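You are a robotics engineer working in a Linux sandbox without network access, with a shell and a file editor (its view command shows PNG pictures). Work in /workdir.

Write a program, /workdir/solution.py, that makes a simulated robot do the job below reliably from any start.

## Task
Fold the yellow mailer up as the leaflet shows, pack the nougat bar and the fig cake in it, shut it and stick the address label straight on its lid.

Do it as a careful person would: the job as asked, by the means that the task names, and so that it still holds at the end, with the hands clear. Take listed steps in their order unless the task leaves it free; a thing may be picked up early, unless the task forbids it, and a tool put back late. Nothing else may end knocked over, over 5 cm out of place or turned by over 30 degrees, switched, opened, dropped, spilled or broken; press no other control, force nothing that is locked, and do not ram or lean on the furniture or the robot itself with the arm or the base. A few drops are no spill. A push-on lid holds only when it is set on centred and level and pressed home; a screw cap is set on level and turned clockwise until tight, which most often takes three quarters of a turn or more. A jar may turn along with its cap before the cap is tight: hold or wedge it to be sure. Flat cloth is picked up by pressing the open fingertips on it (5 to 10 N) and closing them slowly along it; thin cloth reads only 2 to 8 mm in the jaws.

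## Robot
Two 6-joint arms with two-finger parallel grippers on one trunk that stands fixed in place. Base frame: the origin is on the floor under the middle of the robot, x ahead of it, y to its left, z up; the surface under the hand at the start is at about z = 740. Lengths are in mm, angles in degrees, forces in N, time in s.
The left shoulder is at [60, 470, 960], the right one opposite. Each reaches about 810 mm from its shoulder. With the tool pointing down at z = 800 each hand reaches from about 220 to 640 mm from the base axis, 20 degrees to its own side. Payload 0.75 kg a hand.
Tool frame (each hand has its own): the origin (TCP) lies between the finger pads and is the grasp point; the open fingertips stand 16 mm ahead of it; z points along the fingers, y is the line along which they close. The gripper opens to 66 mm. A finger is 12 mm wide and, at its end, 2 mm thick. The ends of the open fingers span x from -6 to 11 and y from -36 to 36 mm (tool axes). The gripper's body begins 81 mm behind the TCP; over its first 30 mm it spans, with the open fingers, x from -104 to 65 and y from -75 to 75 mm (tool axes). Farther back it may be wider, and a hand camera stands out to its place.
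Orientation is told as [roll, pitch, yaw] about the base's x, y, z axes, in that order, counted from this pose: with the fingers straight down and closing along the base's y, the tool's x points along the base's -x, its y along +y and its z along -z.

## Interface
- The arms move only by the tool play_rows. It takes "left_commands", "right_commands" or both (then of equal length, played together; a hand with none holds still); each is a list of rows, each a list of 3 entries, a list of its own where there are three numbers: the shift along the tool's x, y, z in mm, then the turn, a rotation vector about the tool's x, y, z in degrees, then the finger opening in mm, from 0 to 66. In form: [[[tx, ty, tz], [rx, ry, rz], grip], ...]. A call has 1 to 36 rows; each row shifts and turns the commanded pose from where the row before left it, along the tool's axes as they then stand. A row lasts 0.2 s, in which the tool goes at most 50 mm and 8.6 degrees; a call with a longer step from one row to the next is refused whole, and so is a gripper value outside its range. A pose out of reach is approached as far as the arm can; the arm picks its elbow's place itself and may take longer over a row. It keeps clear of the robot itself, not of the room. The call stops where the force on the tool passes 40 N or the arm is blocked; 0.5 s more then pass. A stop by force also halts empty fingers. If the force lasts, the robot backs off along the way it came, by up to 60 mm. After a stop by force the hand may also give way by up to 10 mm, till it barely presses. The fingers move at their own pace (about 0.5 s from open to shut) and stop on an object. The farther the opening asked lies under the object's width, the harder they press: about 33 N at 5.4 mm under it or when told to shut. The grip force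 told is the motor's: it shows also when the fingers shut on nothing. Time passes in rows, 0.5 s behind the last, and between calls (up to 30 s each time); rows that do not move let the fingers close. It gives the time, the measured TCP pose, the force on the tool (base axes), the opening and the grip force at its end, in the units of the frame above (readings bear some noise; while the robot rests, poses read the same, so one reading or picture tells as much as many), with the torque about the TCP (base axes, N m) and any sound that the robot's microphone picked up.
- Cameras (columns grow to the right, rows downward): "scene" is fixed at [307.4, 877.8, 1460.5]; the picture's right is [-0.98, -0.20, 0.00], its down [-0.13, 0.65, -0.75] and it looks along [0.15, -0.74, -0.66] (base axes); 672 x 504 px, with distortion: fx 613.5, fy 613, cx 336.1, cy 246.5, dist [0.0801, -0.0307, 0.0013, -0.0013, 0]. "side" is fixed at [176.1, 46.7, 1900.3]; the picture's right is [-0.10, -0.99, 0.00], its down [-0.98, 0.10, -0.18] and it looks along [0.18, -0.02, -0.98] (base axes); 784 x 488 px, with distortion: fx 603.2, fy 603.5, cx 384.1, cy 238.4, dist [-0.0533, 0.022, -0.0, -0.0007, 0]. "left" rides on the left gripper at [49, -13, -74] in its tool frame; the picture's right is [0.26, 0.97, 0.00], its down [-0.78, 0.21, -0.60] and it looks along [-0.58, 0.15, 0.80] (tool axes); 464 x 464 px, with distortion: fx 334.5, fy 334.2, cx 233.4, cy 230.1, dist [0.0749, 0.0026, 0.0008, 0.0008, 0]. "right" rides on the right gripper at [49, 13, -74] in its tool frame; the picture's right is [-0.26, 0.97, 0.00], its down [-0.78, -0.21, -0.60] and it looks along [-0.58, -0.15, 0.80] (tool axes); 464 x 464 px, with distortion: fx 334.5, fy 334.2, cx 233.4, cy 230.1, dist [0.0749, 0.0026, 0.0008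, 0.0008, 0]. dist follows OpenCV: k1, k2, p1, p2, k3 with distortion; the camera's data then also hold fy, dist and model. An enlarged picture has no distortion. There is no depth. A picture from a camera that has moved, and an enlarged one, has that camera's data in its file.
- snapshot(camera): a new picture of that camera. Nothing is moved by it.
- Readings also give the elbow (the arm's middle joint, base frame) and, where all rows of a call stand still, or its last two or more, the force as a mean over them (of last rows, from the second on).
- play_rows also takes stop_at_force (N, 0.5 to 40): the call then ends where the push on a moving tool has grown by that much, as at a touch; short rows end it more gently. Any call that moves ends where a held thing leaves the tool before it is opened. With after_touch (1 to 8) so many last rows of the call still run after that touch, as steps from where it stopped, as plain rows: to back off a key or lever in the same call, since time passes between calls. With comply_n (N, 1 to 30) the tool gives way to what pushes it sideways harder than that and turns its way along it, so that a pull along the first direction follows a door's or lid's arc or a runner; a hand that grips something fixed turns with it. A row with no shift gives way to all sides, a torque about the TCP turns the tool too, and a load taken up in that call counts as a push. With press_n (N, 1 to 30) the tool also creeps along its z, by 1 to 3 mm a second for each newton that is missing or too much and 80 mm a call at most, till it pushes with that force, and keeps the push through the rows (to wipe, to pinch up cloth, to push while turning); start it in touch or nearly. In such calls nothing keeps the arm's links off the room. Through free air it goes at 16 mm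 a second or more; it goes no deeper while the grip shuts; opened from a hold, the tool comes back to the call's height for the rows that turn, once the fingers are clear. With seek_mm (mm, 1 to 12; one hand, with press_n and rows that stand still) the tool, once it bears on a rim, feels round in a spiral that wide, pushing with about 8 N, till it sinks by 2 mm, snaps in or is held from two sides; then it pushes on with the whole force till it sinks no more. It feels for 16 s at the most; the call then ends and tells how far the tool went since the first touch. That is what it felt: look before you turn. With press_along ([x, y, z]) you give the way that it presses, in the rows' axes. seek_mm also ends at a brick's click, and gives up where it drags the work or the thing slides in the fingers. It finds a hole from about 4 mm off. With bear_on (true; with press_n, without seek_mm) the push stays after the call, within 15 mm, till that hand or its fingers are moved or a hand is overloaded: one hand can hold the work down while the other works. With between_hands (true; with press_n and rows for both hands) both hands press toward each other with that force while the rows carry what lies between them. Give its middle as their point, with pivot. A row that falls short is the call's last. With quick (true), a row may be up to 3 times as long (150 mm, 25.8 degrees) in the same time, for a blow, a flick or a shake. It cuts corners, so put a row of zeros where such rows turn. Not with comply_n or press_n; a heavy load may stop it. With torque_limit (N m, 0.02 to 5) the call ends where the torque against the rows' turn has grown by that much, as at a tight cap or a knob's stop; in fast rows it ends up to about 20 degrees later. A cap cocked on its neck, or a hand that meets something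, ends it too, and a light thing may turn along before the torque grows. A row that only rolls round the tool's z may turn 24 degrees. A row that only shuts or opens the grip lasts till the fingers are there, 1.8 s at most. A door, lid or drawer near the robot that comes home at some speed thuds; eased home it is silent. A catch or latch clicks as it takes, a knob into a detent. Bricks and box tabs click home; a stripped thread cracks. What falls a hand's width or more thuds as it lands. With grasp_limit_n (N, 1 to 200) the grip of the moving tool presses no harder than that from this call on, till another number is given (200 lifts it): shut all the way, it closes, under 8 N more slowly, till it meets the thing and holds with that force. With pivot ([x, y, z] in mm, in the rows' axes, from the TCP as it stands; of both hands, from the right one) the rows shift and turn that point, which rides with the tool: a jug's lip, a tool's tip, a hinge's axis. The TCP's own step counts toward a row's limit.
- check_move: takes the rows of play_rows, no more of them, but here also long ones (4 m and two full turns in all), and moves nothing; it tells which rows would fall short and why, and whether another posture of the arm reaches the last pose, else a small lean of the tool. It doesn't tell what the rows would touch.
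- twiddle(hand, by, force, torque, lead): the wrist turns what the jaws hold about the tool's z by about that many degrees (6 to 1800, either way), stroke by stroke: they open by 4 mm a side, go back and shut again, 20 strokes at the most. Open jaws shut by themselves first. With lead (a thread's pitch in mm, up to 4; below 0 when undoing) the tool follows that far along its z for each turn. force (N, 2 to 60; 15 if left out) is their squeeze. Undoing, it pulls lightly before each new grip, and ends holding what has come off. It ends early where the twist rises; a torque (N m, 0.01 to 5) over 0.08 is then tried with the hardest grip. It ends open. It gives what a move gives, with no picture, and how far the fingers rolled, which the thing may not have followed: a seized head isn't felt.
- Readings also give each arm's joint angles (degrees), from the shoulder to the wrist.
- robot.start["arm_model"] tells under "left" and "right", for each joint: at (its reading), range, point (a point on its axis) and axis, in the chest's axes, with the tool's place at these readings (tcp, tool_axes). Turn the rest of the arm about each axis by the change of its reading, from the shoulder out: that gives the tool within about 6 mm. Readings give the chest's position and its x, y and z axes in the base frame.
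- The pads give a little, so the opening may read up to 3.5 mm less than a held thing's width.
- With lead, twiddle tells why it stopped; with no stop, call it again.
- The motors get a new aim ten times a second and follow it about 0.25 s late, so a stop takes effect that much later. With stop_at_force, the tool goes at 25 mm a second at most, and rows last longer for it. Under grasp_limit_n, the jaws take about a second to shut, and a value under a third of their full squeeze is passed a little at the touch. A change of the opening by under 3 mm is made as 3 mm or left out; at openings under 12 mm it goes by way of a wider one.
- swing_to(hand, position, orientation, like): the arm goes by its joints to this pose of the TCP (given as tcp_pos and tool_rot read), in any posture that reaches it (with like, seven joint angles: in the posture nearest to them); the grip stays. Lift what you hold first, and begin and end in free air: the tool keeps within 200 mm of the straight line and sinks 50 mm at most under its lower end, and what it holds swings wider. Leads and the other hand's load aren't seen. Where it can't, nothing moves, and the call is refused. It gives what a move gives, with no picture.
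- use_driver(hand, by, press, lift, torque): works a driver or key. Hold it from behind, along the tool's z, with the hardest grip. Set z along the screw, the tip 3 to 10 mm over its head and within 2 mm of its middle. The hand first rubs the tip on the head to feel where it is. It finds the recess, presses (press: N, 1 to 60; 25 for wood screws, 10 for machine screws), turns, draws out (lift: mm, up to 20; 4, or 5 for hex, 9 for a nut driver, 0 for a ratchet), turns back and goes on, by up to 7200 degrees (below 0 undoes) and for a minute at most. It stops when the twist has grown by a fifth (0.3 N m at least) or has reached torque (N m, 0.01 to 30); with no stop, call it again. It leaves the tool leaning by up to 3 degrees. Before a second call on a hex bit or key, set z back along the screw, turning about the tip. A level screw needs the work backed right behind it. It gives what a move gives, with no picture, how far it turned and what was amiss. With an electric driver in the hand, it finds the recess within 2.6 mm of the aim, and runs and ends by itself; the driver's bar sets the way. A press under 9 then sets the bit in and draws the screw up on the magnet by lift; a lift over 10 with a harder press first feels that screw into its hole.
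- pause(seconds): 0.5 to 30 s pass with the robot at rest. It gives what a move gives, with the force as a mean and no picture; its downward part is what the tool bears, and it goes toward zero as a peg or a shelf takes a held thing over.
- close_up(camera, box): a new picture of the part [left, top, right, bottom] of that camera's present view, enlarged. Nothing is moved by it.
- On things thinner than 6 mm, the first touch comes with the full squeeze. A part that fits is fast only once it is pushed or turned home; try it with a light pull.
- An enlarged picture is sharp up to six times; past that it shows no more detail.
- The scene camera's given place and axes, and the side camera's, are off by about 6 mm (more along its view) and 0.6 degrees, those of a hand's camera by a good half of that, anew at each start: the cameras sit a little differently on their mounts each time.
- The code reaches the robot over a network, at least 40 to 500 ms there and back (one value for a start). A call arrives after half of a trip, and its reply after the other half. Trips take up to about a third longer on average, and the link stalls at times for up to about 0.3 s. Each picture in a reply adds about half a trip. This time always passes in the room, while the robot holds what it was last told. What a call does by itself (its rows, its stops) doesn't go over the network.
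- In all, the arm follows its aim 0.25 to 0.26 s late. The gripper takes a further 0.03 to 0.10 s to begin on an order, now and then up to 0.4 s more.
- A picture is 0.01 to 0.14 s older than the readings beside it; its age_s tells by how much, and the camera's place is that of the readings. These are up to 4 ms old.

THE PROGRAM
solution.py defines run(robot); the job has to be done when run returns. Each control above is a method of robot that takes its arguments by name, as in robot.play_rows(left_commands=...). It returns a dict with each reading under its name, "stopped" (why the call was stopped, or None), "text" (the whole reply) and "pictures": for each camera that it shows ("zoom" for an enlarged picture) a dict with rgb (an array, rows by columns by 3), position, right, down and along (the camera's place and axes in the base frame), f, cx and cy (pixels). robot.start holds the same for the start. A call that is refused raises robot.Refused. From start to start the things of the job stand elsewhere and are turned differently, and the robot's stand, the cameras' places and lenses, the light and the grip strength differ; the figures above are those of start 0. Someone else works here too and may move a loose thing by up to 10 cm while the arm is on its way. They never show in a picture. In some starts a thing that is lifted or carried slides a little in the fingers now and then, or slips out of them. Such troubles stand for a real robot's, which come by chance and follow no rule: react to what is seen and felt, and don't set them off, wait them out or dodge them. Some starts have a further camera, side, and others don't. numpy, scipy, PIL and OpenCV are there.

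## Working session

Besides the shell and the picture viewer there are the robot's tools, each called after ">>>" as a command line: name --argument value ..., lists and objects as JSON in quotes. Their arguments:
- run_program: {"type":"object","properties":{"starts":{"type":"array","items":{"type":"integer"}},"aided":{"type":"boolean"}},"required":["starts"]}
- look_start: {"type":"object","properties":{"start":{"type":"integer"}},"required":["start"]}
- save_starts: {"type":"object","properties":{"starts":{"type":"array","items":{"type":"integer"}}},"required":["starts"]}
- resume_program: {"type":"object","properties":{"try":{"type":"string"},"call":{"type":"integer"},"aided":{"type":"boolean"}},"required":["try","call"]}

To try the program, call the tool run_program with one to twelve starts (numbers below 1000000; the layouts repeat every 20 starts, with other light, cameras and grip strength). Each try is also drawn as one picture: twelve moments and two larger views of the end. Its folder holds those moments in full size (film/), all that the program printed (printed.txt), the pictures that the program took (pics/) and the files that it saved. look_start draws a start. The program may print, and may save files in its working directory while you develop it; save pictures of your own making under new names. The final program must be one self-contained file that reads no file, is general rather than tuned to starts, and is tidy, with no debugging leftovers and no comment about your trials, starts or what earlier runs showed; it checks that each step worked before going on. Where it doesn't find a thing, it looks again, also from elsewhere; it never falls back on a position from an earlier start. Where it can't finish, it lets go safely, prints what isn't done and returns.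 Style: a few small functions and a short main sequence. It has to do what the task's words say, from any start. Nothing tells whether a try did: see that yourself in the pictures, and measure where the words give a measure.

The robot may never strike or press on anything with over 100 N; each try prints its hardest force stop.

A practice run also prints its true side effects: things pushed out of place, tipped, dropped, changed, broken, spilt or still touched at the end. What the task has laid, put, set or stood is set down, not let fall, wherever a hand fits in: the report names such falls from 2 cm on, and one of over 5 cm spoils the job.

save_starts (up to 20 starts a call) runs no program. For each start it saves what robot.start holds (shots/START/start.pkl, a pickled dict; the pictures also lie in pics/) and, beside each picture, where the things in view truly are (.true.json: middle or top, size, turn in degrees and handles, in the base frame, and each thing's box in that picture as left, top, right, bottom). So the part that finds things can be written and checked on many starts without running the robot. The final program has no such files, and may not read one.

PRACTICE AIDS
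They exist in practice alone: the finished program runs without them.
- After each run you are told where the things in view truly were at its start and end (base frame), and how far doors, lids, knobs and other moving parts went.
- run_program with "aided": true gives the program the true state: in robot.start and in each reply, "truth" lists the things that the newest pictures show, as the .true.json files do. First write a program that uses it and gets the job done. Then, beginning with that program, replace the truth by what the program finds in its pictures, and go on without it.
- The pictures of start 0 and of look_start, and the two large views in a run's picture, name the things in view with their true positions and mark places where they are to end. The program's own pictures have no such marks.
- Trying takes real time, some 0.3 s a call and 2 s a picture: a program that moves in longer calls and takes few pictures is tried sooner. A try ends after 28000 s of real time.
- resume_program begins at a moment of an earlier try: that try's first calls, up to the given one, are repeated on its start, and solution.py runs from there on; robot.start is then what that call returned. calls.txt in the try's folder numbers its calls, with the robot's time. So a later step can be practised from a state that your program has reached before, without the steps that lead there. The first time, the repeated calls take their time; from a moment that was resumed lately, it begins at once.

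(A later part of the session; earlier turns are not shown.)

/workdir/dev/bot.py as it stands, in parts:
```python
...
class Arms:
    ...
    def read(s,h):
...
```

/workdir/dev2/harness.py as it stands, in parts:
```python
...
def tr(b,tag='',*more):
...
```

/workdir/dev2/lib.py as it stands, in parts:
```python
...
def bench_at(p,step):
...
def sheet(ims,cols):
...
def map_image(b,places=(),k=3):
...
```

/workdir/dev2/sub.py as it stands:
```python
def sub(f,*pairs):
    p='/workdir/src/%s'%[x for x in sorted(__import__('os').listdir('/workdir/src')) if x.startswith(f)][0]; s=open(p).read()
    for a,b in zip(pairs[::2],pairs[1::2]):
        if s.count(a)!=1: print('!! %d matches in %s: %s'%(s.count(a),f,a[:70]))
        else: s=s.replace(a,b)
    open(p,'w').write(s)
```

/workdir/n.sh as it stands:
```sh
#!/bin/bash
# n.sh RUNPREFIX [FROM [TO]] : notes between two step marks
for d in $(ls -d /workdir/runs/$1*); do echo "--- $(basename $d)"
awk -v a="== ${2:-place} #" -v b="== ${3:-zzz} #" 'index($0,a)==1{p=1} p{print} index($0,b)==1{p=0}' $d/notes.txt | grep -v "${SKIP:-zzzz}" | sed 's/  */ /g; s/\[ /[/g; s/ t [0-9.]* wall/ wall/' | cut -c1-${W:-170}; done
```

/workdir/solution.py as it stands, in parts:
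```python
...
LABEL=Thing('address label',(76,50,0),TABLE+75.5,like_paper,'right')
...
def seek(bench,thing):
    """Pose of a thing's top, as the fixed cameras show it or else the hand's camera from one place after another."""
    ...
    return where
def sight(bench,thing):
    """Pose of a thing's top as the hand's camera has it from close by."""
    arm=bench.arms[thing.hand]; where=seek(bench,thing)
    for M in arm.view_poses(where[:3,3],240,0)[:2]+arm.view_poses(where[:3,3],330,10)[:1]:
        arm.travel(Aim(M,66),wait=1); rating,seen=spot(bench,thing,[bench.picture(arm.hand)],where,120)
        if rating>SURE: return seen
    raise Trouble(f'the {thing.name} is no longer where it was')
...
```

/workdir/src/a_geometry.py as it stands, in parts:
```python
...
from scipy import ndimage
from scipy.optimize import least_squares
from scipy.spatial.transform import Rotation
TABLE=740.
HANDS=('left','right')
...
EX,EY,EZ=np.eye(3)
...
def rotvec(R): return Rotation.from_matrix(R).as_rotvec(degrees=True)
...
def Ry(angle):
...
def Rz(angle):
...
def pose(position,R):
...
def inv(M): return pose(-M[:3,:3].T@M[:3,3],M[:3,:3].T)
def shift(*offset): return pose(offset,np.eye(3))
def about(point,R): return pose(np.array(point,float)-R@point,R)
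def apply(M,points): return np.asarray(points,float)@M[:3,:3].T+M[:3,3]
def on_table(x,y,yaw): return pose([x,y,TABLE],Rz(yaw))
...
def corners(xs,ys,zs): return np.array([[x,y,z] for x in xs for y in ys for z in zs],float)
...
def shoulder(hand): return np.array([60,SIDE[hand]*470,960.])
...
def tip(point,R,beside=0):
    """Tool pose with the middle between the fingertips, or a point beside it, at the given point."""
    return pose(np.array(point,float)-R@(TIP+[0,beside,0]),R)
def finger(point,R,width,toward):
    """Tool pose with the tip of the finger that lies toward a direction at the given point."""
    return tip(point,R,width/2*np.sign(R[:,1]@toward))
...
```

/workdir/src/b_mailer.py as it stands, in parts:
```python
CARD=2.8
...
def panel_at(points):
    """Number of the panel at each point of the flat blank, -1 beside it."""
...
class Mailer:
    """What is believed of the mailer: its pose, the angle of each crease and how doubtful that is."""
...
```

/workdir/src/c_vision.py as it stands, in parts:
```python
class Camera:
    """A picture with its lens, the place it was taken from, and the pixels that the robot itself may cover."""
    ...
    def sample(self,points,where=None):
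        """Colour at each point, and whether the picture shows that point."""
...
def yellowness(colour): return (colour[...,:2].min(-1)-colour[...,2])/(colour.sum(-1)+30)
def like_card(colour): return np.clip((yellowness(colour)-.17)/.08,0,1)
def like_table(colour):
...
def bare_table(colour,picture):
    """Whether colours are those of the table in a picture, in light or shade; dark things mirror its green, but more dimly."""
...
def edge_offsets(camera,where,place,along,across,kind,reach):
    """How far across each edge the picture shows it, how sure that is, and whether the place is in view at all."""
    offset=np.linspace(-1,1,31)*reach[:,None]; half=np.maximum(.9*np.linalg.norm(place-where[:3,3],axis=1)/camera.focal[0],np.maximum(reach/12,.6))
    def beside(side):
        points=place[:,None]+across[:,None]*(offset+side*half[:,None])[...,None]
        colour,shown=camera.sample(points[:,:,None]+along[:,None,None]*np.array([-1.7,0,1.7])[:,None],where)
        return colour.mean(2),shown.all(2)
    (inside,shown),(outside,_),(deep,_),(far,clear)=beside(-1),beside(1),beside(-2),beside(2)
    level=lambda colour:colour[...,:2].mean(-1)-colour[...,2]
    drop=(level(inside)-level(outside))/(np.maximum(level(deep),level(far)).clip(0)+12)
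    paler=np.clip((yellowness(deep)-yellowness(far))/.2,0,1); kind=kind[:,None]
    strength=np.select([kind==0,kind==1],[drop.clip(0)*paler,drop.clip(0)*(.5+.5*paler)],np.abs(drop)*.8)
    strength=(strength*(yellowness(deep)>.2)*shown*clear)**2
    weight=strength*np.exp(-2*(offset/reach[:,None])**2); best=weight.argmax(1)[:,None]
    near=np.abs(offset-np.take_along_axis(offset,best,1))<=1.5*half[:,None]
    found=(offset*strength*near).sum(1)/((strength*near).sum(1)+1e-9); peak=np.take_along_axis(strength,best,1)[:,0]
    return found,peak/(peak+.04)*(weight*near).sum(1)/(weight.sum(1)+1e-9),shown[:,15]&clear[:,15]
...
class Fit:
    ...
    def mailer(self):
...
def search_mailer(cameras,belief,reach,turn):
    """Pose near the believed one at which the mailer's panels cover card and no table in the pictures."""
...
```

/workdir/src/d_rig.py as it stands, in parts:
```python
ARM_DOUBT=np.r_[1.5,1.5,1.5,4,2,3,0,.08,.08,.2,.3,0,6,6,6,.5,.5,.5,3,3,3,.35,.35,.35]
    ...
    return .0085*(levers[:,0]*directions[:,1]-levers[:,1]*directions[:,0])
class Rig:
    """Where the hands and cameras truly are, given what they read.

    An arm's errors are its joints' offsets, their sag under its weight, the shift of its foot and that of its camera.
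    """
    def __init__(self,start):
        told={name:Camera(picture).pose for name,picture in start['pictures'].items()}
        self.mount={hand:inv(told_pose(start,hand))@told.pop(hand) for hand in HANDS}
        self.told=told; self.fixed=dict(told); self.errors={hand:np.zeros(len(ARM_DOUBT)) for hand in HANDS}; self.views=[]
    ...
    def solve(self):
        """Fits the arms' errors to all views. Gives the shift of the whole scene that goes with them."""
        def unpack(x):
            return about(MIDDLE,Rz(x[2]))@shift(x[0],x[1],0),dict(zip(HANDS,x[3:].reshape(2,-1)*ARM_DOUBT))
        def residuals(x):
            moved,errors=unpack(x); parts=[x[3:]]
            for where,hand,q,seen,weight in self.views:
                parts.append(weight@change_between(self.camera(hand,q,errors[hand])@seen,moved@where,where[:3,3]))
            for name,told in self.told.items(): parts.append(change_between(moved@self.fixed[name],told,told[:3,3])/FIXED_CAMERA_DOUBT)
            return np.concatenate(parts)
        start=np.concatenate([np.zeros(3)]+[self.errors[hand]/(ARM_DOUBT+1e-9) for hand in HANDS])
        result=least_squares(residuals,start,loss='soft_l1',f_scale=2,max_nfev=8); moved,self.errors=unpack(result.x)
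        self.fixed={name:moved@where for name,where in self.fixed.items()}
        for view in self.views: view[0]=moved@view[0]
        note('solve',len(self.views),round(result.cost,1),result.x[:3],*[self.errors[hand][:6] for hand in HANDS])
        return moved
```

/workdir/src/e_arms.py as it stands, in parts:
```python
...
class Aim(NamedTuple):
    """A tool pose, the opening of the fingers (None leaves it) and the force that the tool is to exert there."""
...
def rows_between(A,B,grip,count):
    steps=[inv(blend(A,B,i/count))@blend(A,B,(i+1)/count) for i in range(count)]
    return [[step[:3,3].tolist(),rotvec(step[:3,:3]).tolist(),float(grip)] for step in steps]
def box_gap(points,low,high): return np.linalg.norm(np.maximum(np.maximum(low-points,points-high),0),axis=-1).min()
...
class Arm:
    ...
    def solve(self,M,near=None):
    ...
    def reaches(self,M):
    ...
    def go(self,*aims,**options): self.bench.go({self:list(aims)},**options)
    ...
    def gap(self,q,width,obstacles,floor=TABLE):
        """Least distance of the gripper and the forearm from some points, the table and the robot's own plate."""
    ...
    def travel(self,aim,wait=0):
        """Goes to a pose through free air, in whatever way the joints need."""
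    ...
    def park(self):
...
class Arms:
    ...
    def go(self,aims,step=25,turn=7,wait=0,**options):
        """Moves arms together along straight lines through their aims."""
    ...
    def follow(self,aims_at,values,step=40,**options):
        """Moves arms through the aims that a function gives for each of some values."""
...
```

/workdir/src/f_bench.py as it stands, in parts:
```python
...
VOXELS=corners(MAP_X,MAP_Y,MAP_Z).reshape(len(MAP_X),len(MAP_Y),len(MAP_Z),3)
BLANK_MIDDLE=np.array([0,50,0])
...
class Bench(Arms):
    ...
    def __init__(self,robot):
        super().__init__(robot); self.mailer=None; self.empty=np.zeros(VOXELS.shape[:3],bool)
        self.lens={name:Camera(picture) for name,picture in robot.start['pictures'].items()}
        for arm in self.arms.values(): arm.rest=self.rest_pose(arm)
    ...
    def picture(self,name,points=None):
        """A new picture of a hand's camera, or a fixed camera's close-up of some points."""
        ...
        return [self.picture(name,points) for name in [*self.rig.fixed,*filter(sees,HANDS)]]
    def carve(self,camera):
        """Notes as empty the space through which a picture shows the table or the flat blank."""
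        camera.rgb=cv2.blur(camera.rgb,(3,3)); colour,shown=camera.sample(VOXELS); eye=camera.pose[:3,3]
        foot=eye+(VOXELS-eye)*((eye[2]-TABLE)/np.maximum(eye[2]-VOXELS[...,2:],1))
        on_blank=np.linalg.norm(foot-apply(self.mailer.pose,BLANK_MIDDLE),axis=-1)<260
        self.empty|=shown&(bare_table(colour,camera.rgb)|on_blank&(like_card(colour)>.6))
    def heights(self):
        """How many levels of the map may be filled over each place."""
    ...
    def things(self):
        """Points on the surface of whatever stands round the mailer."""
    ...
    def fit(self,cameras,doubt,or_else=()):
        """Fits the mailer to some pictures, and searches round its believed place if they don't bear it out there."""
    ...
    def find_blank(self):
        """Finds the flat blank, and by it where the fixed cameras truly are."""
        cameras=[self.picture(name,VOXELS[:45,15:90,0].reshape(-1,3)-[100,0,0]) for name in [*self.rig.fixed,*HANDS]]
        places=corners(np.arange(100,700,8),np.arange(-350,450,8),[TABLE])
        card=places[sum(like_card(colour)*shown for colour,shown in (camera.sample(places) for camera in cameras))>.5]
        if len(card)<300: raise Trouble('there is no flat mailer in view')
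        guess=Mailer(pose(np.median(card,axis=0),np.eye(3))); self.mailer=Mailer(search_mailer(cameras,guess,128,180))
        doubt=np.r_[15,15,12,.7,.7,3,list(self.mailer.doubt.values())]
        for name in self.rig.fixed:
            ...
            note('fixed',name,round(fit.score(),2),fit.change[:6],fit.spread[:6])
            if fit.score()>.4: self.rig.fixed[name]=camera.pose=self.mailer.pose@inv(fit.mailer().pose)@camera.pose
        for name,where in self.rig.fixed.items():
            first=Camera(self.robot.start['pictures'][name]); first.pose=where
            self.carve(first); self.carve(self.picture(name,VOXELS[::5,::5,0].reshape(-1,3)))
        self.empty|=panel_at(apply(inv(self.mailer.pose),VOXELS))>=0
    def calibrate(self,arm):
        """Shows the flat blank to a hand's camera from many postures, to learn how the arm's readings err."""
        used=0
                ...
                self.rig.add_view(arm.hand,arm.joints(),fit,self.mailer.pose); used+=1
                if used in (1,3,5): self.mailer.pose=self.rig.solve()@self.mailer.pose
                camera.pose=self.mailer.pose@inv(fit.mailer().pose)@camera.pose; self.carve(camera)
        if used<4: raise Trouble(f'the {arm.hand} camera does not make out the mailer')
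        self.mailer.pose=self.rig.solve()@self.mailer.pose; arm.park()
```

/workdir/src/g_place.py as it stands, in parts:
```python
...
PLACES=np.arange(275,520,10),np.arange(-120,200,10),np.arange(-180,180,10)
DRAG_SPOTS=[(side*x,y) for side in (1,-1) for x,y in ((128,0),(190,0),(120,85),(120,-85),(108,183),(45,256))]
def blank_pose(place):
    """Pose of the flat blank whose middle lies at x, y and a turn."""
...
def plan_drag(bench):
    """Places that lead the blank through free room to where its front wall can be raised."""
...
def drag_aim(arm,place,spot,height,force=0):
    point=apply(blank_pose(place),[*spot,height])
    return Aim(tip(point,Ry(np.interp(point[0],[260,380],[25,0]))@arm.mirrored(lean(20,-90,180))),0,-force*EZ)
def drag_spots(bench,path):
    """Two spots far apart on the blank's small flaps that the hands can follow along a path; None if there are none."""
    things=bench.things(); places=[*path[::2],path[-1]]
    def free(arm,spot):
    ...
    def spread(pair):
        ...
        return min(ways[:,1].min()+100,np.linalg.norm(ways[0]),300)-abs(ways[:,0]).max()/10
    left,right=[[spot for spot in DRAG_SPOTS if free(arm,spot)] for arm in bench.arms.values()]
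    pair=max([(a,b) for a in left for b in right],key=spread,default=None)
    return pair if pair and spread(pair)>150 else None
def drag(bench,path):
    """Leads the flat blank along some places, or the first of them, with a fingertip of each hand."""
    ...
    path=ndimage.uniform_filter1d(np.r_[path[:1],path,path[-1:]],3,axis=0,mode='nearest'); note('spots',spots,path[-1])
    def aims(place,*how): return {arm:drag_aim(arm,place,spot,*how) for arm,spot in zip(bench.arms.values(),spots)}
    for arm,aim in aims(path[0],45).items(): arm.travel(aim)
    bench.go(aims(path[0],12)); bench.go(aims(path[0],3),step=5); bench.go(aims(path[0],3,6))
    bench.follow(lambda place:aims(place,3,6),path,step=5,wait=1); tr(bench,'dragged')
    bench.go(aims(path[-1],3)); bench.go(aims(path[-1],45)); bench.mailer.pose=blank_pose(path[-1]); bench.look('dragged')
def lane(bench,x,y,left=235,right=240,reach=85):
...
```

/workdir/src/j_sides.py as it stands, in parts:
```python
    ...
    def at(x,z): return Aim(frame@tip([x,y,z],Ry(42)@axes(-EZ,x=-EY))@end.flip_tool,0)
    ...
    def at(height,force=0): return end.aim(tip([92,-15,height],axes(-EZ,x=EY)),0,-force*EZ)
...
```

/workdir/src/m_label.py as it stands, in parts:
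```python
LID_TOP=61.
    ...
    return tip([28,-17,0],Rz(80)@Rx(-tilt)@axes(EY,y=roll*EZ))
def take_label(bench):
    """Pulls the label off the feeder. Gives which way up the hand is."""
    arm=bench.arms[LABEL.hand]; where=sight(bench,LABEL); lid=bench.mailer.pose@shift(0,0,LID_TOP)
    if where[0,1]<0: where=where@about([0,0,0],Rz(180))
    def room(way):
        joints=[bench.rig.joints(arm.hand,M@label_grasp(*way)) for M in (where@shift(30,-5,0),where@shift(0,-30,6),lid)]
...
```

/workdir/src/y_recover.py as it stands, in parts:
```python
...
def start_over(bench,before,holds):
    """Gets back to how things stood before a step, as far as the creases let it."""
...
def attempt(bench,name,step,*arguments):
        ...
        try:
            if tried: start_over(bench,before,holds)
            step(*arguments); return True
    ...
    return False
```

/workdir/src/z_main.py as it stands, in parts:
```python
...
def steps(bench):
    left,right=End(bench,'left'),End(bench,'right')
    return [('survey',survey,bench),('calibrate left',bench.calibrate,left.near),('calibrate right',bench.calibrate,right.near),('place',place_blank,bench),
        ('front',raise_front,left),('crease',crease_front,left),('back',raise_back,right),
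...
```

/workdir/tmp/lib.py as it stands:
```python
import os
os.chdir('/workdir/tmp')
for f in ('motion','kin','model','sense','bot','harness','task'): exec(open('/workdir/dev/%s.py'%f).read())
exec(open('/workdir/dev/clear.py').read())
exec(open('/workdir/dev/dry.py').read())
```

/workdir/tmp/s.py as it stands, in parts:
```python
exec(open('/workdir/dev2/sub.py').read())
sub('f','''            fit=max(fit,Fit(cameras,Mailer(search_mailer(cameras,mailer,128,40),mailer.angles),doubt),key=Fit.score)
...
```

```bash
cd /workdir && cp -r src src_078 && python3 - <<'EOF'
exec(open('/workdir/dev2/sub.py').read())
sub('e',"rotvec(step[:3,:3]).tolist(),float(grip)]","rotvec(step[:3,:3]).tolist(),float(np.clip(grip,0,66))]")
sub('c',"def like_card(colour): return np.clip((yellowness(colour)-.17)/.08,0,1)","def like_card(colour): return np.clip((yellowness(colour)-.12)/.08,0,1)",
 "(yellowness(deep)>.2)","(yellowness(deep)>.16)")
sub('a',"from scipy.optimize import least_squares\n","")
sub('d','''        start=np.concatenate([np.zeros(3)]+[self.errors[hand]/(ARM_DOUBT+1e-9) for hand in HANDS])
        result=least_squares(residuals,start,loss='soft_l1',f_scale=2,max_nfev=8); moved,self.errors=unpack(result.x)
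''','''        x=robust_fit(residuals,np.concatenate([np.zeros(3)]+[self.errors[hand]/(ARM_DOUBT+1e-9) for hand in HANDS])); moved,self.errors=unpack(x)
''',"round(result.cost,1),result.x[:3]","round((4*(np.sqrt(1+(residuals(np.r_[0,0,0,x[3:]])/2)**2)-1)).sum(),1),x[:3]",
'class Rig:','''def robust_fit(residuals,x):
    """Least squares in which residuals beyond 2 count less."""
    for _ in range(3):
        error=residuals(x); slope=np.array([residuals(x+step)-error for step in np.eye(len(x))/100]).T*100; weight=np.ones(len(error))
        for _ in range(8):
            step=-np.linalg.solve(slope.T*weight@slope,slope.T@(weight*error)); weight=2/np.hypot(2,error+slope@step)
        x=x+step
    return x
class Rig:''')
sub('f',"self.mailer=None; self.empty=np.zeros(VOXELS.shape[:3],bool)","self.mailer=None; self.surveyed=[]; self.tries=0",
'''    def carve(self,camera):
        """Notes as empty the space through which a picture shows the table or the flat blank."""
        camera.rgb=cv2.blur(camera.rgb,(3,3)); colour,shown=camera.sample(VOXELS); eye=camera.pose[:3,3]
        foot=eye+(VOXELS-eye)*((eye[2]-TABLE)/np.maximum(eye[2]-VOXELS[...,2:],1))
        on_blank=np.linalg.norm(foot-apply(self.mailer.pose,BLANK_MIDDLE),axis=-1)<260
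        self.empty|=shown&(bare_table(colour,camera.rgb)|on_blank&(like_card(colour)>.6))
''','''    def draw_map(self,*cameras):
        """Notes as empty the space through which these and the earlier pictures show the table or the flat blank."""
        for camera in cameras: camera.rgb=cv2.blur(camera.rgb,(3,3))
        self.surveyed+=cameras; self.empty=panel_at(apply(inv(self.mailer.pose),VOXELS))>=0
        for camera in self.surveyed:
            colour,shown=camera.sample(VOXELS); eye=camera.pose[:3,3]; foot=eye+(VOXELS-eye)*((eye[2]-TABLE)/np.maximum(eye[2]-VOXELS[...,2:],1))
            on_blank=np.linalg.norm(foot-apply(self.mailer.pose,BLANK_MIDDLE),axis=-1)<260
            self.empty|=shown&(bare_table(colour,camera.rgb)|on_blank&(like_card(colour)>.6))
    def refit_rig(self):
        moved=self.rig.solve()
        for thing in (self.mailer,*self.surveyed): thing.pose=moved@thing.pose
        self.draw_map()
''',
"self.mailer=Mailer(search_mailer(cameras,guess,128,180))","guess=Mailer(search_mailer(cameras,guess,128,180))\n        self.mailer=Mailer(search_mailer(cameras[:-2],guess,48,8))",
'''            first=Camera(self.robot.start['pictures'][name]); first.pose=where
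            self.carve(first); self.carve(self.picture(name,VOXELS[::5,::5,0].reshape(-1,3)))
        self.empty|=panel_at(apply(inv(self.mailer.pose),VOXELS))>=0
''','''            first=Camera(self.robot.start['pictures'][name]); first.pose=where
            self.draw_map(first,self.picture(name,VOXELS[::5,::5,0].reshape(-1,3)))
''',
'''                if used in (1,3,5): self.mailer.pose=self.rig.solve()@self.mailer.pose
                camera.pose=self.mailer.pose@inv(fit.mailer().pose)@camera.pose; self.carve(camera)
''','''                camera.pose=self.mailer.pose@inv(fit.mailer().pose)@camera.pose
                if view: self.draw_map(camera)
                if used in (1,3,5): self.refit_rig()
''',"self.mailer.pose=self.rig.solve()@self.mailer.pose; arm.park()","self.refit_rig(); arm.park()")
sub('y',"            if tried: start_over(bench,before,holds)","            bench.tries=tried\n            if tried: start_over(bench,before,holds)")
EOF
cat tmp/r3.py; cat fakes.sh; SKIP='view|route' ./n.sh 078_start123 place front;  SKIP='view|route' ./n.sh 078_start126 place front; SKIP='view|route' ./n.sh 078_start124 place front
```

```text
exec(open('/workdir/dev2/lib.py').read())
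ims=[]
for run,F in (('078_start122',(475,-300,-109)),('078_start126',(403,-274,-77)),('078_start123',(521,-319,-73)),('078_start124',(301,-287,-71))):
    b=bench_at(run,'place'); im=map_image(b,plan_drag(b)[::3],k=4)[::-1,::-1].copy(); q=apply(on_table(*F),[[60,59,0],[60,-59,0],[-60,-59,0],[-60,59,0]])
    cv2.polylines(im,[np.c_[(q[:,1]-MAP_Y[0]+5)/CELL*4,(q[:,0]-MAP_X[0]+105)/CELL*4].astype(np.int32)],True,(0,0,255),1); ims.append(im[::-1,::-1].copy())
sheet(ims,2)
#!/bin/bash
export OMP_NUM_THREADS=1 OPENBLAS_NUM_THREADS=1; cd /workdir
printf "%s\n" "$@" | xargs -P2 -I{} python3 dev2/fake.py {} > tmp/fakes.txt 2>&1; cat tmp/fakes.txt | cut -c1-330
--- 078_start123
== place #58 wall 190 pic 54 rows 112 cpu 21
plan [283.9 144.2 -80.9] [445. 10. -100.] 17
spots ((-128, 0), (190, 0)) [425. 10. -100.]
TEXT []
TROUBLE stopped in row 1 (left hand): the force on the tool passed its limit at 46 N (the readings are from after the stop); the commanded pose is now the measured one #6
look again #75 scsileri 0.82 [234 129 0 -81] e[1 -2 0] 
plan [283.8 137. -81.2] [445. 10. -100.] 17
spots ((-128, 0), (190, 0)) [425. 10. -100.]
TEXT []
TROUBLE stopped in row 2 (left hand): the force on the tool passed its limit at 50 N (the readings are from after the stop); the commanded pose is now the measured one #7
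look again #91 scsileri 0.81 [234 123 0 -81] e[1 -1 0] 
plan [283.8 130.6 -81.2] [445. 10. -100.] 17
spots ((-128, 0), (190, 0)) [425. 10. -100.]
TEXT []
TROUBLE stopped in row 2 (left hand): the force on the tool passed its limit at 49 N (the readings are from after the stop); the commanded pose is now the measured one #9
look again #107 scsileri 0.81 [234 117 0 -81] e[1 -2 0] 
plan [283.7 125. -81.3] [445. 10. -100.] 17
spots ((-128, 0), (190, 0)) [425. 10. -100.]
TEXT []
TROUBLE stopped in row 2 (left hand): the force on the tool passed its limit at 58 N (the readings are from after the stop); the commanded pose is now the measured one #1
GAVE UP
--- 078_start126
== place #60 wall 208 pic 56 rows 130 cpu 19
plan [345.5 -6.5 -101.9] [445. 30. -100.] 11
spots ((-190, 0), (45, 256)) [355. 0. -100.]
 . dragged #66 L e[-1 -5 3] w0.0 g21 R e[-1 0 0] w0.0 g20 
look dragged #70 scsi 0.88 [307 7 0 -101] e[3 3 0] 
plan [355.9 -2.5 -100.6] [445. 30. -100.] 10
TROUBLE the hands cannot get at the flat mailer #70 
look again #82 scsileri 0.92 [307 7 0 -101] e[3 3 0] 
plan [355.9 -2.3 -100.6] [445. 30. -100.] 10
TROUBLE the hands cannot get at the flat mailer #82 
look again #88 scsileri 0.91 [307 7 0 -101] e[3 3 0] 
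plan [355.8 -2.3 -100.6] [445. 30. -100.] 10
TROUBLE the hands cannot get at the flat mailer #88 
look again #94 scsileri 0.92 [307 7 0 -101] e[3 3 0] 
plan [355.8 -2.5 -100.6] [445. 30. -100.] 10
TROUBLE the hands cannot get at the flat mailer #94 
GAVE UP
--- 078_start124
== place #43 wall 177 pic 33 rows 129 cpu 14
plan [366.5 46. -154.7] [445. -10. -100.] 9
spots ((-128, 0), (108, 183)) [435. 0. -110.]
TEXT []
TROUBLE stopped in row 1 (right hand): the force on the tool passed its limit at 44 N (the readings are from after the stop); the commanded pose is now the measured one #
look again #59 scleri 0.88 [345 96 0 -154] e[-1 2 0] 
plan [367.2 51.5 -153.9] [445. -10. -100.] 9
spots ((-128, 0), (108, 183)) [435. 0. -110.]
TEXT []
TROUBLE stopped in row 1 (right hand): the force on the tool passed its limit at 49 N (the readings are from after the stop); the commanded pose is now the measured one #
look again #75 scleri 0.90 [346 101 0 -153] e[-1 2 0] 
plan [368.4 55.9 -153.3] [445. -10. -100.] 9
spots ((-128, 0), (108, 183)) [435. -0. -110.]
 . dragged #82 L e[3 2 2] w0.0 g26 R e[-4 3 1] w0.0 g26 
look dragged #86 scle 0.89 [369 44 0 -125] e[0 2 0] 
plan [410.4 15.5 -124.7] [445. -10. -100.] 4
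spots ((-190, 0), (120, 85)) [445. -10. -100.]
 . dragged #92 L e[3 3 2] w0.0 g26 R e[-6 6 1] w0.0 g26 
look dragged #96 scri 0.93 [395 9 0 -103] e[0 3 0] 
plan [443.4 -2.9 -103.4] [445. -10. -100.] 2
== front #96 wall 443 pic 48 rows 368 cpu 26
```

```bash
cd /workdir && cat > tmp/r5.py <<'EOF'
exec(open('/workdir/dev2/lib.py').read())
b=bench_at('078_start126','place'); b.mailer.pose=on_table(307,7,-101); path=plan_drag(b); things=b.things()
print(path)
for arm in b.arms.values():
    for spot in DRAG_SPOTS:
        o=[]
        for place in path[::3]:
            M=drag_aim(arm,place,spot,3).pose
            o.append('%.0f'%arm.gap(arm.solve(M),0,things,0) if arm.reaches(M) else '-')
        print(arm.hand,spot,o)
sheet([map_image(b,path[::3],k=5)],1)
EOF
python3 tmp/r5.py
```

```text
[[ 356.1   -2.5 -101. ]
 [ 365.    10.  -100. ]
 [ 375.    20.  -100. ]
 [ 385.    20.  -100. ]
 [ 395.    30.  -100. ]
 [ 405.    30.  -100. ]
 [ 415.    30.  -100. ]
 [ 425.    30.  -100. ]
 [ 435.    30.  -100. ]
 [ 445.    30.  -100. ]]
left (128, 0) ['-', '-', '94', '-']
left (190, 0) ['-', '-', '-', '-']
left (120, 85) ['-', '-', '-', '-']
left (120, -85) ['8', '39', '68', '88']
left (108, 183) ['-', '-', '-', '-']
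left (45, 256) ['-', '-', '-', '-']
left (-128, 0) ['74', '63', '72', '95']
left (-190, 0) ['38', '46', '58', '73']
left (-120, 85) ['110', '82', '52', '22']
left (-120, -85) ['54', '40', '40', '44']
left (-108, 183) ['30', '0', '-', '-']
left (-45, 256) ['-', '-', '-', '-']
right (128, 0) ['15', '14', '24', '21']
right (190, 0) ['0', '0', '0', '0']
right (120, 85) ['0', '0', '9', '9']
right (120, -85) ['-', '36', '59', '50']
right (108, 183) ['0', '28', '59', '79']
right (45, 256) ['84', '-', '-', '-']
right (-128, 0) ['-', '-', '-', '-']
right (-190, 0) ['-', '-', '-', '-']
right (-120, 85) ['-', '-', '-', '-']
right (-120, -85) ['-', '-', '-', '-']
right (-108, 183) ['-', '-', '-', '-']
right (-45, 256) ['-', '-', '-', '-']
```

View /workdir/tmp/a.png

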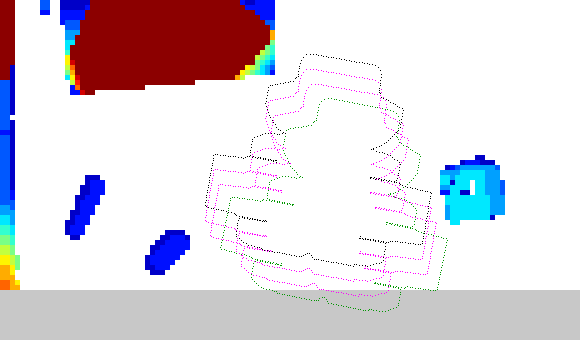

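```bash
cd /workdir && python3 - <<'EOF'
exec(open('/workdir/dev2/sub.py').read())
sub('a','def finger(point,R,width,toward):','''def standing(point,R):
    """Tool pose with the lowest corner of the shut fingertips at the height of a point."""
    return tip(point-(corners((-5.5,5.5),(-2,2),[1])@R[2]).min()*EZ,R)
def finger(point,R,width,toward):''')
sub('g',"((128,0),(190,0),(120,85),(120,-85),(108,183),(45,256))","((128,0),(190,0),(120,85),(120,-85),(108,183),(45,256),(70,0),(65,90),(60,175))",
"    return Aim(tip(point,Ry(np.interp","    return Aim(standing(point,Ry(np.interp",
'''    """Two spots far apart on the blank's small flaps that the hands can follow along a path; None if there are none."""''',
'''    """Two spots on the blank that the hands can follow along a path, far apart and not near the shoulders; else None."""''',
'''    left,right=[[spot for spot in DRAG_SPOTS if free(arm,spot)] for arm in bench.arms.values()]
    pair=max([(a,b) for a in left for b in right],key=spread,default=None)
    return pair if pair and spread(pair)>150 else None
''','''    def cramped(hand,spot):
        return max(350-min(np.linalg.norm((apply(blank_pose(place),[*spot,0])-shoulder(hand))[:2]) for place in places),0)
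    left,right=[[spot for spot in DRAG_SPOTS if free(arm,spot)] for arm in bench.arms.values()]
    pairs=[(a,b) for a in left for b in right if spread((a,b))>150]
    return max(pairs,key=lambda pair:spread(pair)-(2+bench.tries)*sum(map(cramped,HANDS,pair)),default=None)
''',
'''    def aims(place,*how): return {arm:drag_aim(arm,place,spot,*how) for arm,spot in zip(bench.arms.values(),spots)}
    for arm,aim in aims(path[0],45).items(): arm.travel(aim)
    bench.go(aims(path[0],12)); bench.go(aims(path[0],3),step=5); bench.go(aims(path[0],3,6))
    bench.follow(lambda place:aims(place,3,6),path,step=5,wait=1); tr(bench,'dragged')
    bench.go(aims(path[-1],3)); bench.go(aims(path[-1],45));''',
'''    touch=dict.fromkeys(bench.arms.values(),CARD-2)
    def aims(place,height,force=0): return {arm:drag_aim(arm,place,spot,touch[arm]+height,force) for arm,spot in zip(touch,spots)}
    for arm,aim in aims(path[0],42).items(): arm.travel(aim)
    bench.follow(lambda how:aims(path[0],*how),[(10,0),(5,0),(0,0),(0,6)],step=16,wait=1); tr(bench,'down')
    for arm in touch: touch[arm]+=arm.at()[2,3]-arm.aim()[2,3]
    bench.follow(lambda place:aims(place,0,8),path,step=5,wait=1); tr(bench,'dragged')
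    bench.follow(lambda height:aims(path[-1],height),(0,42));''')
sub('l',"def sight(bench,thing):",'''def map_feeder(bench):
    """Marks the feeder behind the label as solid: its dark sides mirror the table, and so may pass for empty space."""
    local=apply(inv(label_pose(seek(bench,LABEL))),VOXELS)
    bench.empty&=~((np.abs(local[...,:2]-[0,57])<60).all(-1)&(local[...,2]<0))
def sight(bench,thing):''')
sub('m',"def take_label(bench):",'''def label_pose(where):
    """The label's pose with its y toward the feeder."""
    return where if where[0,1]>0 else where@about([0,0,0],Rz(180))
def take_label(bench):''',"where=sight(bench,LABEL); lid=bench.mailer.pose@shift(0,0,LID_TOP)\n    if where[0,1]<0: where=where@about([0,0,0],Rz(180))\n","where=label_pose(sight(bench,LABEL)); lid=bench.mailer.pose@shift(0,0,LID_TOP)\n")
sub('z',"('place',place_blank,bench)","('feeder',map_feeder,bench),('place',place_blank,bench)")
EOF
SKIP='view|route' W=200 ./n.sh 078_start138 "left side" "left top" | head -60; SKIP='view|route' W=200 ./n.sh 078_start120 "left side" "left hold"
```

```text
--- 078_start138
== left side #139 wall 693 pic 86 rows 574 cpu 29
 . tipped #141 back=86 lid=-5 wiR=-4 L e[1 -2 -1] w0.0 g26 R e[-2 1 -4] w1.9 g33 
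 . at edge #142 back=86 lid=-6 beL=74 wiR=-4 L e[1 1 -2] w0.0 g26 R e[-2 0 -4] w1.9 g33 
 . lowered #143 back=82 ouL=4 toL=12 inL=12 beL=74 L e[4 7 -3] w0.0 g26 R e[0 0 4] w2.4 g33 
 . half #144 back=82 ouL=46 toL=24 inL=7 beL=79 feL=74 L e[1 2 -3] w0.0 g26 R e[1 1 4] w2.4 g33 
look half #148 scsileri 0.92 [448 22 0 -87] e[-5 2 0] front=70 back=81 ouL=49 toL=9(23)? inL=17(7)? beL=79 feL=75
look wall #153 scsileri 0.92 [448 22 0 -87] e[-6 2 0] front=69 back=89 ouL=50 toL=7(21)? inL=18(6)? beL=79(86)? feL=75
 . up #154 back=90 ouL=90 toL=36 inL=11 beL=90 feL=95 L e[3 4 -3] w0.0 g26 R e[0 2 4] w2.4 g33 
look up #158 scsileri 0.93 [448 22 0 -87] e[-5 2 0] front=69 back=90 ouL=91 toL=36? inL=12? beL=90 feL=90(95)
 . open #159 front=69 back=91 ouL=90 toL=40 inL=10 feL=96 L e[4 2 -1] w65.9 g0 R e[-1 2 4] w2.2 g33 
 . over #160 front=69 back=91 ouL=90 toL=45 inL=11 feL=97 L e[2 2 -1] w65.9 g0 R e[-1 2 4] w2.2 g34 
 . upright #161 front=78 back=91 ouL=90 toL=58 inL=18 beL=90 feL=95 L e[-1 1 -4] w39.2 g1 R e[1 1 4] w2.2 g33 
look upright #165 scsileri 0.89 [452 22 0 -88] e[-5 2 0] front=78 back=91 ouL=91 toL=61? inL=16? beL=90 feL=90(95)
 . again #167 front=90 back=91 ouL=90 toL=66 inL=16 beL=90 feL=90 wiR=-3 L e[-1 -2 -5] w38.1 g2 R e[2 0 4] w1.9 g33 
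look upright #171 scsileri 0.90 [456 24 0 -90] e[-5 2 0] front=76(90) back=91 ouL=90 toL=65? inL=17? beL=90 feL=90
 . again #172 front=92 back=91 ouL=90 toL=67 inL=18 beL=90 feL=90 wiR=-5 L e[-7 -4 -6] w38.3 g2 R e[4 -3 4] w2.2 g34 
look upright #176 scsileri 0.91 [463 25 0 -94] e[-5 2 0] front=73(92) back=90 ouL=90 toL=65? inL=18? beL=90 feL=90 wiR=-0(-5)
 . flat #177 front=92 back=92 ouL=90 toL=68 inL=45 beL=90 feL=90 wiR=-7 L e[-9 -4 -2] w34.6 g3 R e[7 -6 4] w2.4 g33 
 . locked #178 front=92 back=92 ouL=88 toL=60 inL=97 beL=90 feL=90 wiR=-7 L e[-7 4 -13] w32.1 g1 R e[5 -4 4] w2.7 g33 
 . swung #179 front=82 back=92 ouL=87 toL=58 inL=86 beL=89 feL=89 wiR=-6 L e[-2 4 -9] w44.8 g1 R e[3 -2 4] w2.4 g34 
look swung #182 scsiri 0.91 [464 27 0 -95] e[-5 2 0] front=73(82) back=90 ouL=88 toL=105(58)? inL=30(86)? beL=90 feL=90 wiR=-0(-6)
 . deep #183 front=82 back=92 ouL=88 toL=57 inL=89 beL=89 feL=89 wiR=-5 L e[-1 1 -3] w52.1 g0 R e[2 -2 4] w2.2 g33 
 . rolled #184 front=82 back=92 ouL=89 toL=59 inL=101 beL=90 feL=89 wiR=-5 L e[-3 -1 0] w26.7 g0 R e[2 -2 4] w2.2 g33 
 . home #185 front=82 back=92 ouL=90 toL=62 inL=110 beL=90 feL=90 wiR=-4 L e[-3 0 -1] w15.7 g2 R e[3 -3 4] w2.2 g33 
 . rock 3 0 #186 front=82 back=91 ouL=90 toL=63 inL=117 beL=90 feL=90 wiR=-4 L e[-2 -1 -2] w8.9 g12 R e[4 -4 4] w2.2 g33 
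 . rock 6 0 #187 front=82 back=92 ouL=90 toL=62 inL=118 beL=90 feL=90 wiR=-4 L e[-2 -2 -3] w8.9 g32 R e[4 -4 4] w2.2 g33 
 . rock 9 0 #188 front=82 back=91 ouL=90 toL=59 inL=119 beL=90 feL=90 wiR=-5 L e[-2 -2 -2] w10.8 g33 R e[2 -3 4] w2.2 g33 
 . rock 12 0 #189 front=82 back=91 ouL=90 toL=56 inL=119 beL=90 feL=90 wiR=-5 L e[-2 -2 -2] w13.0 g33 R e[1 -2 4] w2.4 g33 
 . rock 0 0 #190 front=82 back=92 ouL=90 toL=64 inL=116 beL=90 feL=90 wiR=-5 L e[-3 0 -3] w8.1 g32 R e[0 -1 4] w2.4 g33 
 . rock -7 0 #191 front=82 back=91 ouL=90 toL=65 inL=115 beL=90 feL=90 wiR=-5 L e[-4 0 -3] w8.9 g33 R e[0 -1 4] w2.4 g33 
 . rock 7 0 #192 front=82 back=91 ouL=90 toL=60 inL=120 beL=90 feL=90 wiR=-5 L e[-4 -1 -3] w8.9 g33 R e[0 -1 4] w2.4 g33 
 . rock 0 6 #193 front=82 back=92 ouL=90 toL=63 inL=117 beL=90 feL=90 wiR=-4 L e[-5 -1 -4] w8.1 g32 R e[0 -1 4] w2.2 g33 
 . rock -7 6 #194 front=82 back=92 ouL=90 toL=65 inL=115 beL=90 feL=90 wiR=-4 L e[-4 0 -4] w9.2 g33 R e[0 -1 4] w2.2 g33 
 . rock 7 6 #195 front=82 back=91 ouL=90 toL=61 inL=119 beL=90 feL=90 wiR=-4 L e[-5 -1 -5] w9.2 g33 R e[0 -1 4] w2.2 g33 
 . rock 0 10 #196 front=82 back=92 ouL=90 toL=64 inL=116 beL=90 feL=90 wiR=-4 L e[-4 -1 -5] w8.1 g32 R e[0 -1 4] w2.2 g33 
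 . rock -7 10 #197 front=82 back=92 ouL=90 toL=66 inL=114 beL=90 feL=90 wiR=-4 L e[-4 0 -5] w8.9 g33 R e[0 -1 4] w2.2 g33 
 . rock 7 10 #198 front=82 back=91 ouL=90 toL=62 inL=117 beL=90 feL=90 wiR=-4 L e[-4 -1 -6] w9.2 g33 R e[0 -1 4] w2.2 g33 
 . rock 0 13 #199 front=82 back=92 ouL=90 toL=65 inL=115 beL=90 feL=90 wiR=-4 L e[-4 -1 -7] w8.1 g32 R e[0 -1 4] w2.2 g33 
 . rock -7 13 #200 front=83 back=91 ouL=90 toL=66 inL=114 beL=90 feL=90 wiR=-4 L e[-5 0 -7] w9.2 g33 R e[0 -1 4] w2.2 g32 
 . rock 7 13 #201 front=83 back=91 ouL=90 toL=63 inL=117 beL=90 feL=90 wiR=-4 L e[-5 -1 -8] w9.2 g33 R e[0 -1 4] w2.2 g33 
 . rock 0 13 #202 front=83 back=91 ouL=90 toL=66 inL=114 beL=90 feL=90 wiR=-5 L e[-5 0 -8] w8.1 g32 R e[-1 0 4] w2.4 g33 
 . rock -7 13 #203 front=83 back=91 ouL=90 toL=67 inL=113 beL=90 feL=90 wiR=-5 L e[-5 1 -9] w9.2 g33 R e[-1 0 4] w2.4 g33 
 . rock 7 13 #204 front=83 back=91 ouL=90 toL=63 inL=116 beL=90 feL=90 wiR=-5 L e[-5 0 -9] w9.2 g33 R e[-1 0 4] w2.4 g33 
 . rock 0 13 #205 front=83 back=91 ouL=90 toL=67 inL=113 beL=90 feL=90 wiR=-4 L e[-5 0 -10] w8.1 g33 R e[-1 0 4] w2.4 g33 
 . rock -7 13 #206 front=83 back=91 ouL=90 toL=69 inL=111 beL=90 feL=90 wiR=-4 L e[-5 1 -10] w9.2 g33 R e[-1 0 4] w2.4 g33 
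 . rock 7 13 #207 front=83 back=91 ouL=90 toL=65 inL=115 beL=90 feL=90 wiR=-4 L e[-5 0 -10] w9.2 g33 R e[-1 0 4] w2.4 g33 
TROUBLE the tabs of the left wall do not click #207 front=83 back=91 ouL=90 toL=65 inL=115 beL=90 feL=90 wiR=-4
look again #217 scsileri 0.92 [443 28 0 -86] e[-5 2 0] front=75 back=85 ouL=50 toL=51? inL=74? beL=90(83)? feL=83?
 . half #220 back=86 ouL=68 toL=69 inL=39 beL=86 feL=116 L e[0 5 4] w0.0 g25 R e[2 0 3] w1.9 g33 
look half #224 scsileri 0.77 [443 27 0 -86] e[-5 1 0] front=76 back=85 ouL=68 toL=38(69)? inL=70(39)? beL=89? feL=84(117)?
look wall #229 scsileri 0.74 [443 28 0 -86] e[-5 2 0] front=76 back=87 ouL=68 toL=38(69) inL=71(40) beL=88? feL=84(117)?
 . up #230 back=89 ouL=78 toL=53 inL=56 beL=88 feL=132 L e[6 7 10] w0.0 g25 R e[0 0 3] w1.9 g33 
look up #234 scsileri 0.92 [439 24 0 -83] e[-5 1 0] front=81 back=88 ouL=78 toL=45(53)? inL=66(55)? beL=90 feL=90(132)
 . open #235 back=87 ouL=65 toL=50 inL=62 beL=86 feL=104 beR=3 wiR=2 L e[15 13 9] w65.9 g0 R e[-5 4 2] w3.0 g33 
 . over #236 front=71 back=87 ouL=54 toL=41 inL=66 beL=85 feL=109 beR=3 L e[2 5 19] w56.7 g1 R e[-3 1 2] w3.0 g33 
 . upright #237 front=90 back=87 ouL=53 toL=41 inL=74 beL=85 feL=112 beR=2 L e[-4 3 13] w31.1 g2 R e[0 -2 2] w2.7 g33 
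look upright #241 scsileri 0.76 [433 18 0 -79] e[-5 2 0] front=90 back=87 ouL=89(53)? toL=53(41)? inL=73? beL=90(85) feL=90(112)
 . flat #242 front=89 back=87 ouL=52 toL=41 inL=76 beL=85 feL=109 beR=2 L e[8 8 19] w30.0 g0 R e[0 -2 2] w2.7 g33 
 . locked #243 front=89 back=87 ouL=52 toL=41 inL=79 beL=85 feL=109 beR=2 L e[9 6 21] w30.2 g0 R e[0 -2 2] w2.7 g33 
--- 078_start120
== left side #159 wall 717 pic 72 rows 607 cpu 33
 . tipped #161 back=84 wiR=-2 L e[-1 1 0] w0.0 g15 R e[0 2 -3] w2.1 g20 
 . at edge #162 back=84 beL=72 wiR=-2 L e[2 2 -3] w0.0 g15 R e[-1 1 -3] w2.1 g20 
 . lowered #163 back=77 ouL=5 toL=7 inL=7 beL=72 L e[3 7 -5] w0.0 g14 R e[4 -2 6] w3.1 g20 
 . half #164 back=78 ouL=40 toL=31 inL=9 beL=72 feL=72 wiR=2 L e[3 2 -2] w0.0 g15 R e[4 -1 5] w3.1 g20 
look half #168 scsileri 0.86 [448 -8 0 -86] e[-1 2 0] front=69 back=79 ouL=42 toL=15(31)? inL=22(9)? beL=73 feL=73
look wall #173 scsileri 0.84 [449 -8 0 -86] e[-1 2 0] front=69 back=88 ouL=43 toL=14(29) inL=22(8) beL=73(84) feL=73
 . up #174 back=89 ouL=90 toL=38 inL=10 beL=90 feL=96 L e[4 5 -5] w0.0 g14 R e[2 0 5] w2.8 g20 
look up #178 scsileri 0.87 [449 -8 0 -86] e[-1 2 0] front=69 back=89 ouL=91 toL=36? inL=11? beL=90 feL=90(96)
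 . open #179 front=68 back=89 ouL=90 toL=40 inL=10 feL=96 L e[6 2 -1] w66.1 g0 R e[2 1 5] w2.8 g20 
 . over #180 front=68 back=89 ouL=90 toL=48 inL=12 feL=98 L e[4 0 -3] w66.1 g0 R e[2 1 5] w2.8 g21 
 . upright #181 front=85 back=90 ouL=90 toL=68 inL=10 beL=90 feL=90 L e[-1 -1 -6] w39.2 g2 R e[2 0 5] w2.8 g19 
look upright #185 scsileri 0.88 [449 -7 0 -85] e[-1 2 0] front=85 back=90 ouL=91 toL=63(68)? inL=16(10)? beL=90 feL=90
 . again #186 front=86 back=90 ouL=90 toL=70 inL=10 beL=90 feL=90 L e[-3 -1 -6] w39.2 g1 R e[2 0 5] w2.8 g20 
look upright #190 scsileri 0.89 [449 -7 0 -85] e[-1 2 1] front=86 back=90 ouL=91 toL=64(70)? inL=17(10)? beL=90 feL=90
 . flat #191 front=89 back=90 ouL=87 toL=92 inL=33 beL=89 feL=89 L e[0 -1 -6] w35.0 g2 R e[2 1 5] w2.8 g20 
 . locked #192 front=87 back=90 ouL=89 toL=98 inL=60 beL=90 feL=89 wiR=-4 L e[-1 9 -19] w32.2 g0 R e[-2 4 5] w2.4 g20 
 . swung #193 front=85 back=90 ouL=88 toL=93 inL=47 beL=89 feL=89 wiR=-4 L e[0 7 -13] w45.1 g1 R e[-2 4 5] w2.4 g20 
look swung #196 scsiri 0.88 [451 1 0 -89] e[-1 2 0] front=85 back=90 ouL=89 toL=107(93)? inL=32(47)? beL=90 feL=90
 . deep #197 front=84 back=90 ouL=88 toL=92 inL=56 beL=90 feL=89 wiR=-4 L e[1 2 -5] w50.4 g1 R e[-2 4 5] w2.4 g20 
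 . rolled #198 front=85 back=90 ouL=89 toL=93 inL=68 beL=90 feL=90 wiR=-4 L e[0 1 -4] w26.9 g0 R e[-2 4 5] w2.4 g19 
 . home #199 front=85 back=91 ouL=89 toL=92 inL=71 beL=90 feL=89 wiR=-4 L e[-1 -2 -1] w23.4 g19 R e[-2 4 5] w2.4 g20 
 . rock 3 0 #200 front=83 back=91 ouL=89 toL=72 inL=102 beL=90 feL=90 wiR=-5 L e[1 0 -2] w14.0 g17 R e[-1 3 5] w2.4 g20 
 . rock 6 0 #201 front=83 back=91 ouL=90 toL=70 inL=110 beL=90 feL=90 wiR=-5 L e[2 0 -3] w9.1 g20 R e[-1 2 5] w2.1 g20 
 . rock 9 0 #202 front=83 back=91 ouL=90 toL=69 inL=110 beL=90 feL=90 wiR=-5 L e[2 -1 -3] w11.2 g20 R e[-1 3 5] w2.1 g20 
 . rock 12 0 #203 front=83 back=91 ouL=90 toL=67 inL=109 beL=90 feL=90 wiR=-5 L e[1 -2 -3] w13.3 g20 R e[-1 3 5] w2.1 g20 
 . rock 0 0 #204 front=83 back=91 ouL=90 toL=76 inL=104 beL=90 feL=90 wiR=-5 L e[1 0 -3] w8.4 g20 R e[-3 5 5] w2.1 g21 
 . rock -7 0 #205 front=84 back=91 ouL=90 toL=79 inL=101 beL=90 feL=90 wiR=-5 L e[1 1 -3] w9.4 g20 R e[-3 5 5] w2.1 g20 
 . rock 7 0 #206 front=83 back=91 ouL=90 toL=76 inL=104 beL=90 feL=90 wiR=-5 L e[1 0 -4] w9.4 g20 R e[-2 5 5] w2.1 g20 
 . rock 0 6 #207 front=85 back=91 ouL=90 toL=80 inL=100 beL=90 feL=90 wiR=-5 L e[0 1 -4] w8.4 g20 R e[-3 6 5] w2.1 g20 click, click
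 . rock -7 6 #208 front=87 back=91 ouL=90 toL=80 inL=100 beL=90 feL=90 wiR=-5 L e[0 1 -5] w9.8 g20 R e[-3 5 5] w2.1 g20 
look rolled #214 scsiri 0.90 [451 3 0 -90] e[-1 2 0] front=87 back=90 ouL=91 toL=89(80)? inL=89(99)? beL=90 feL=90 wiR=0(-5)
== left top #214 wall 998 pic 104 rows 846 cpu 44
 . pressed #219 back=91 ouL=90 toL=94 inL=86 beL=90 feL=90 wiR=-5 L e[3 0 0] w0.0 g15 R e[-3 5 4] w2.1 g20 
== left hold #220 wall 1021 pic 104 rows 869 cpu 44
```

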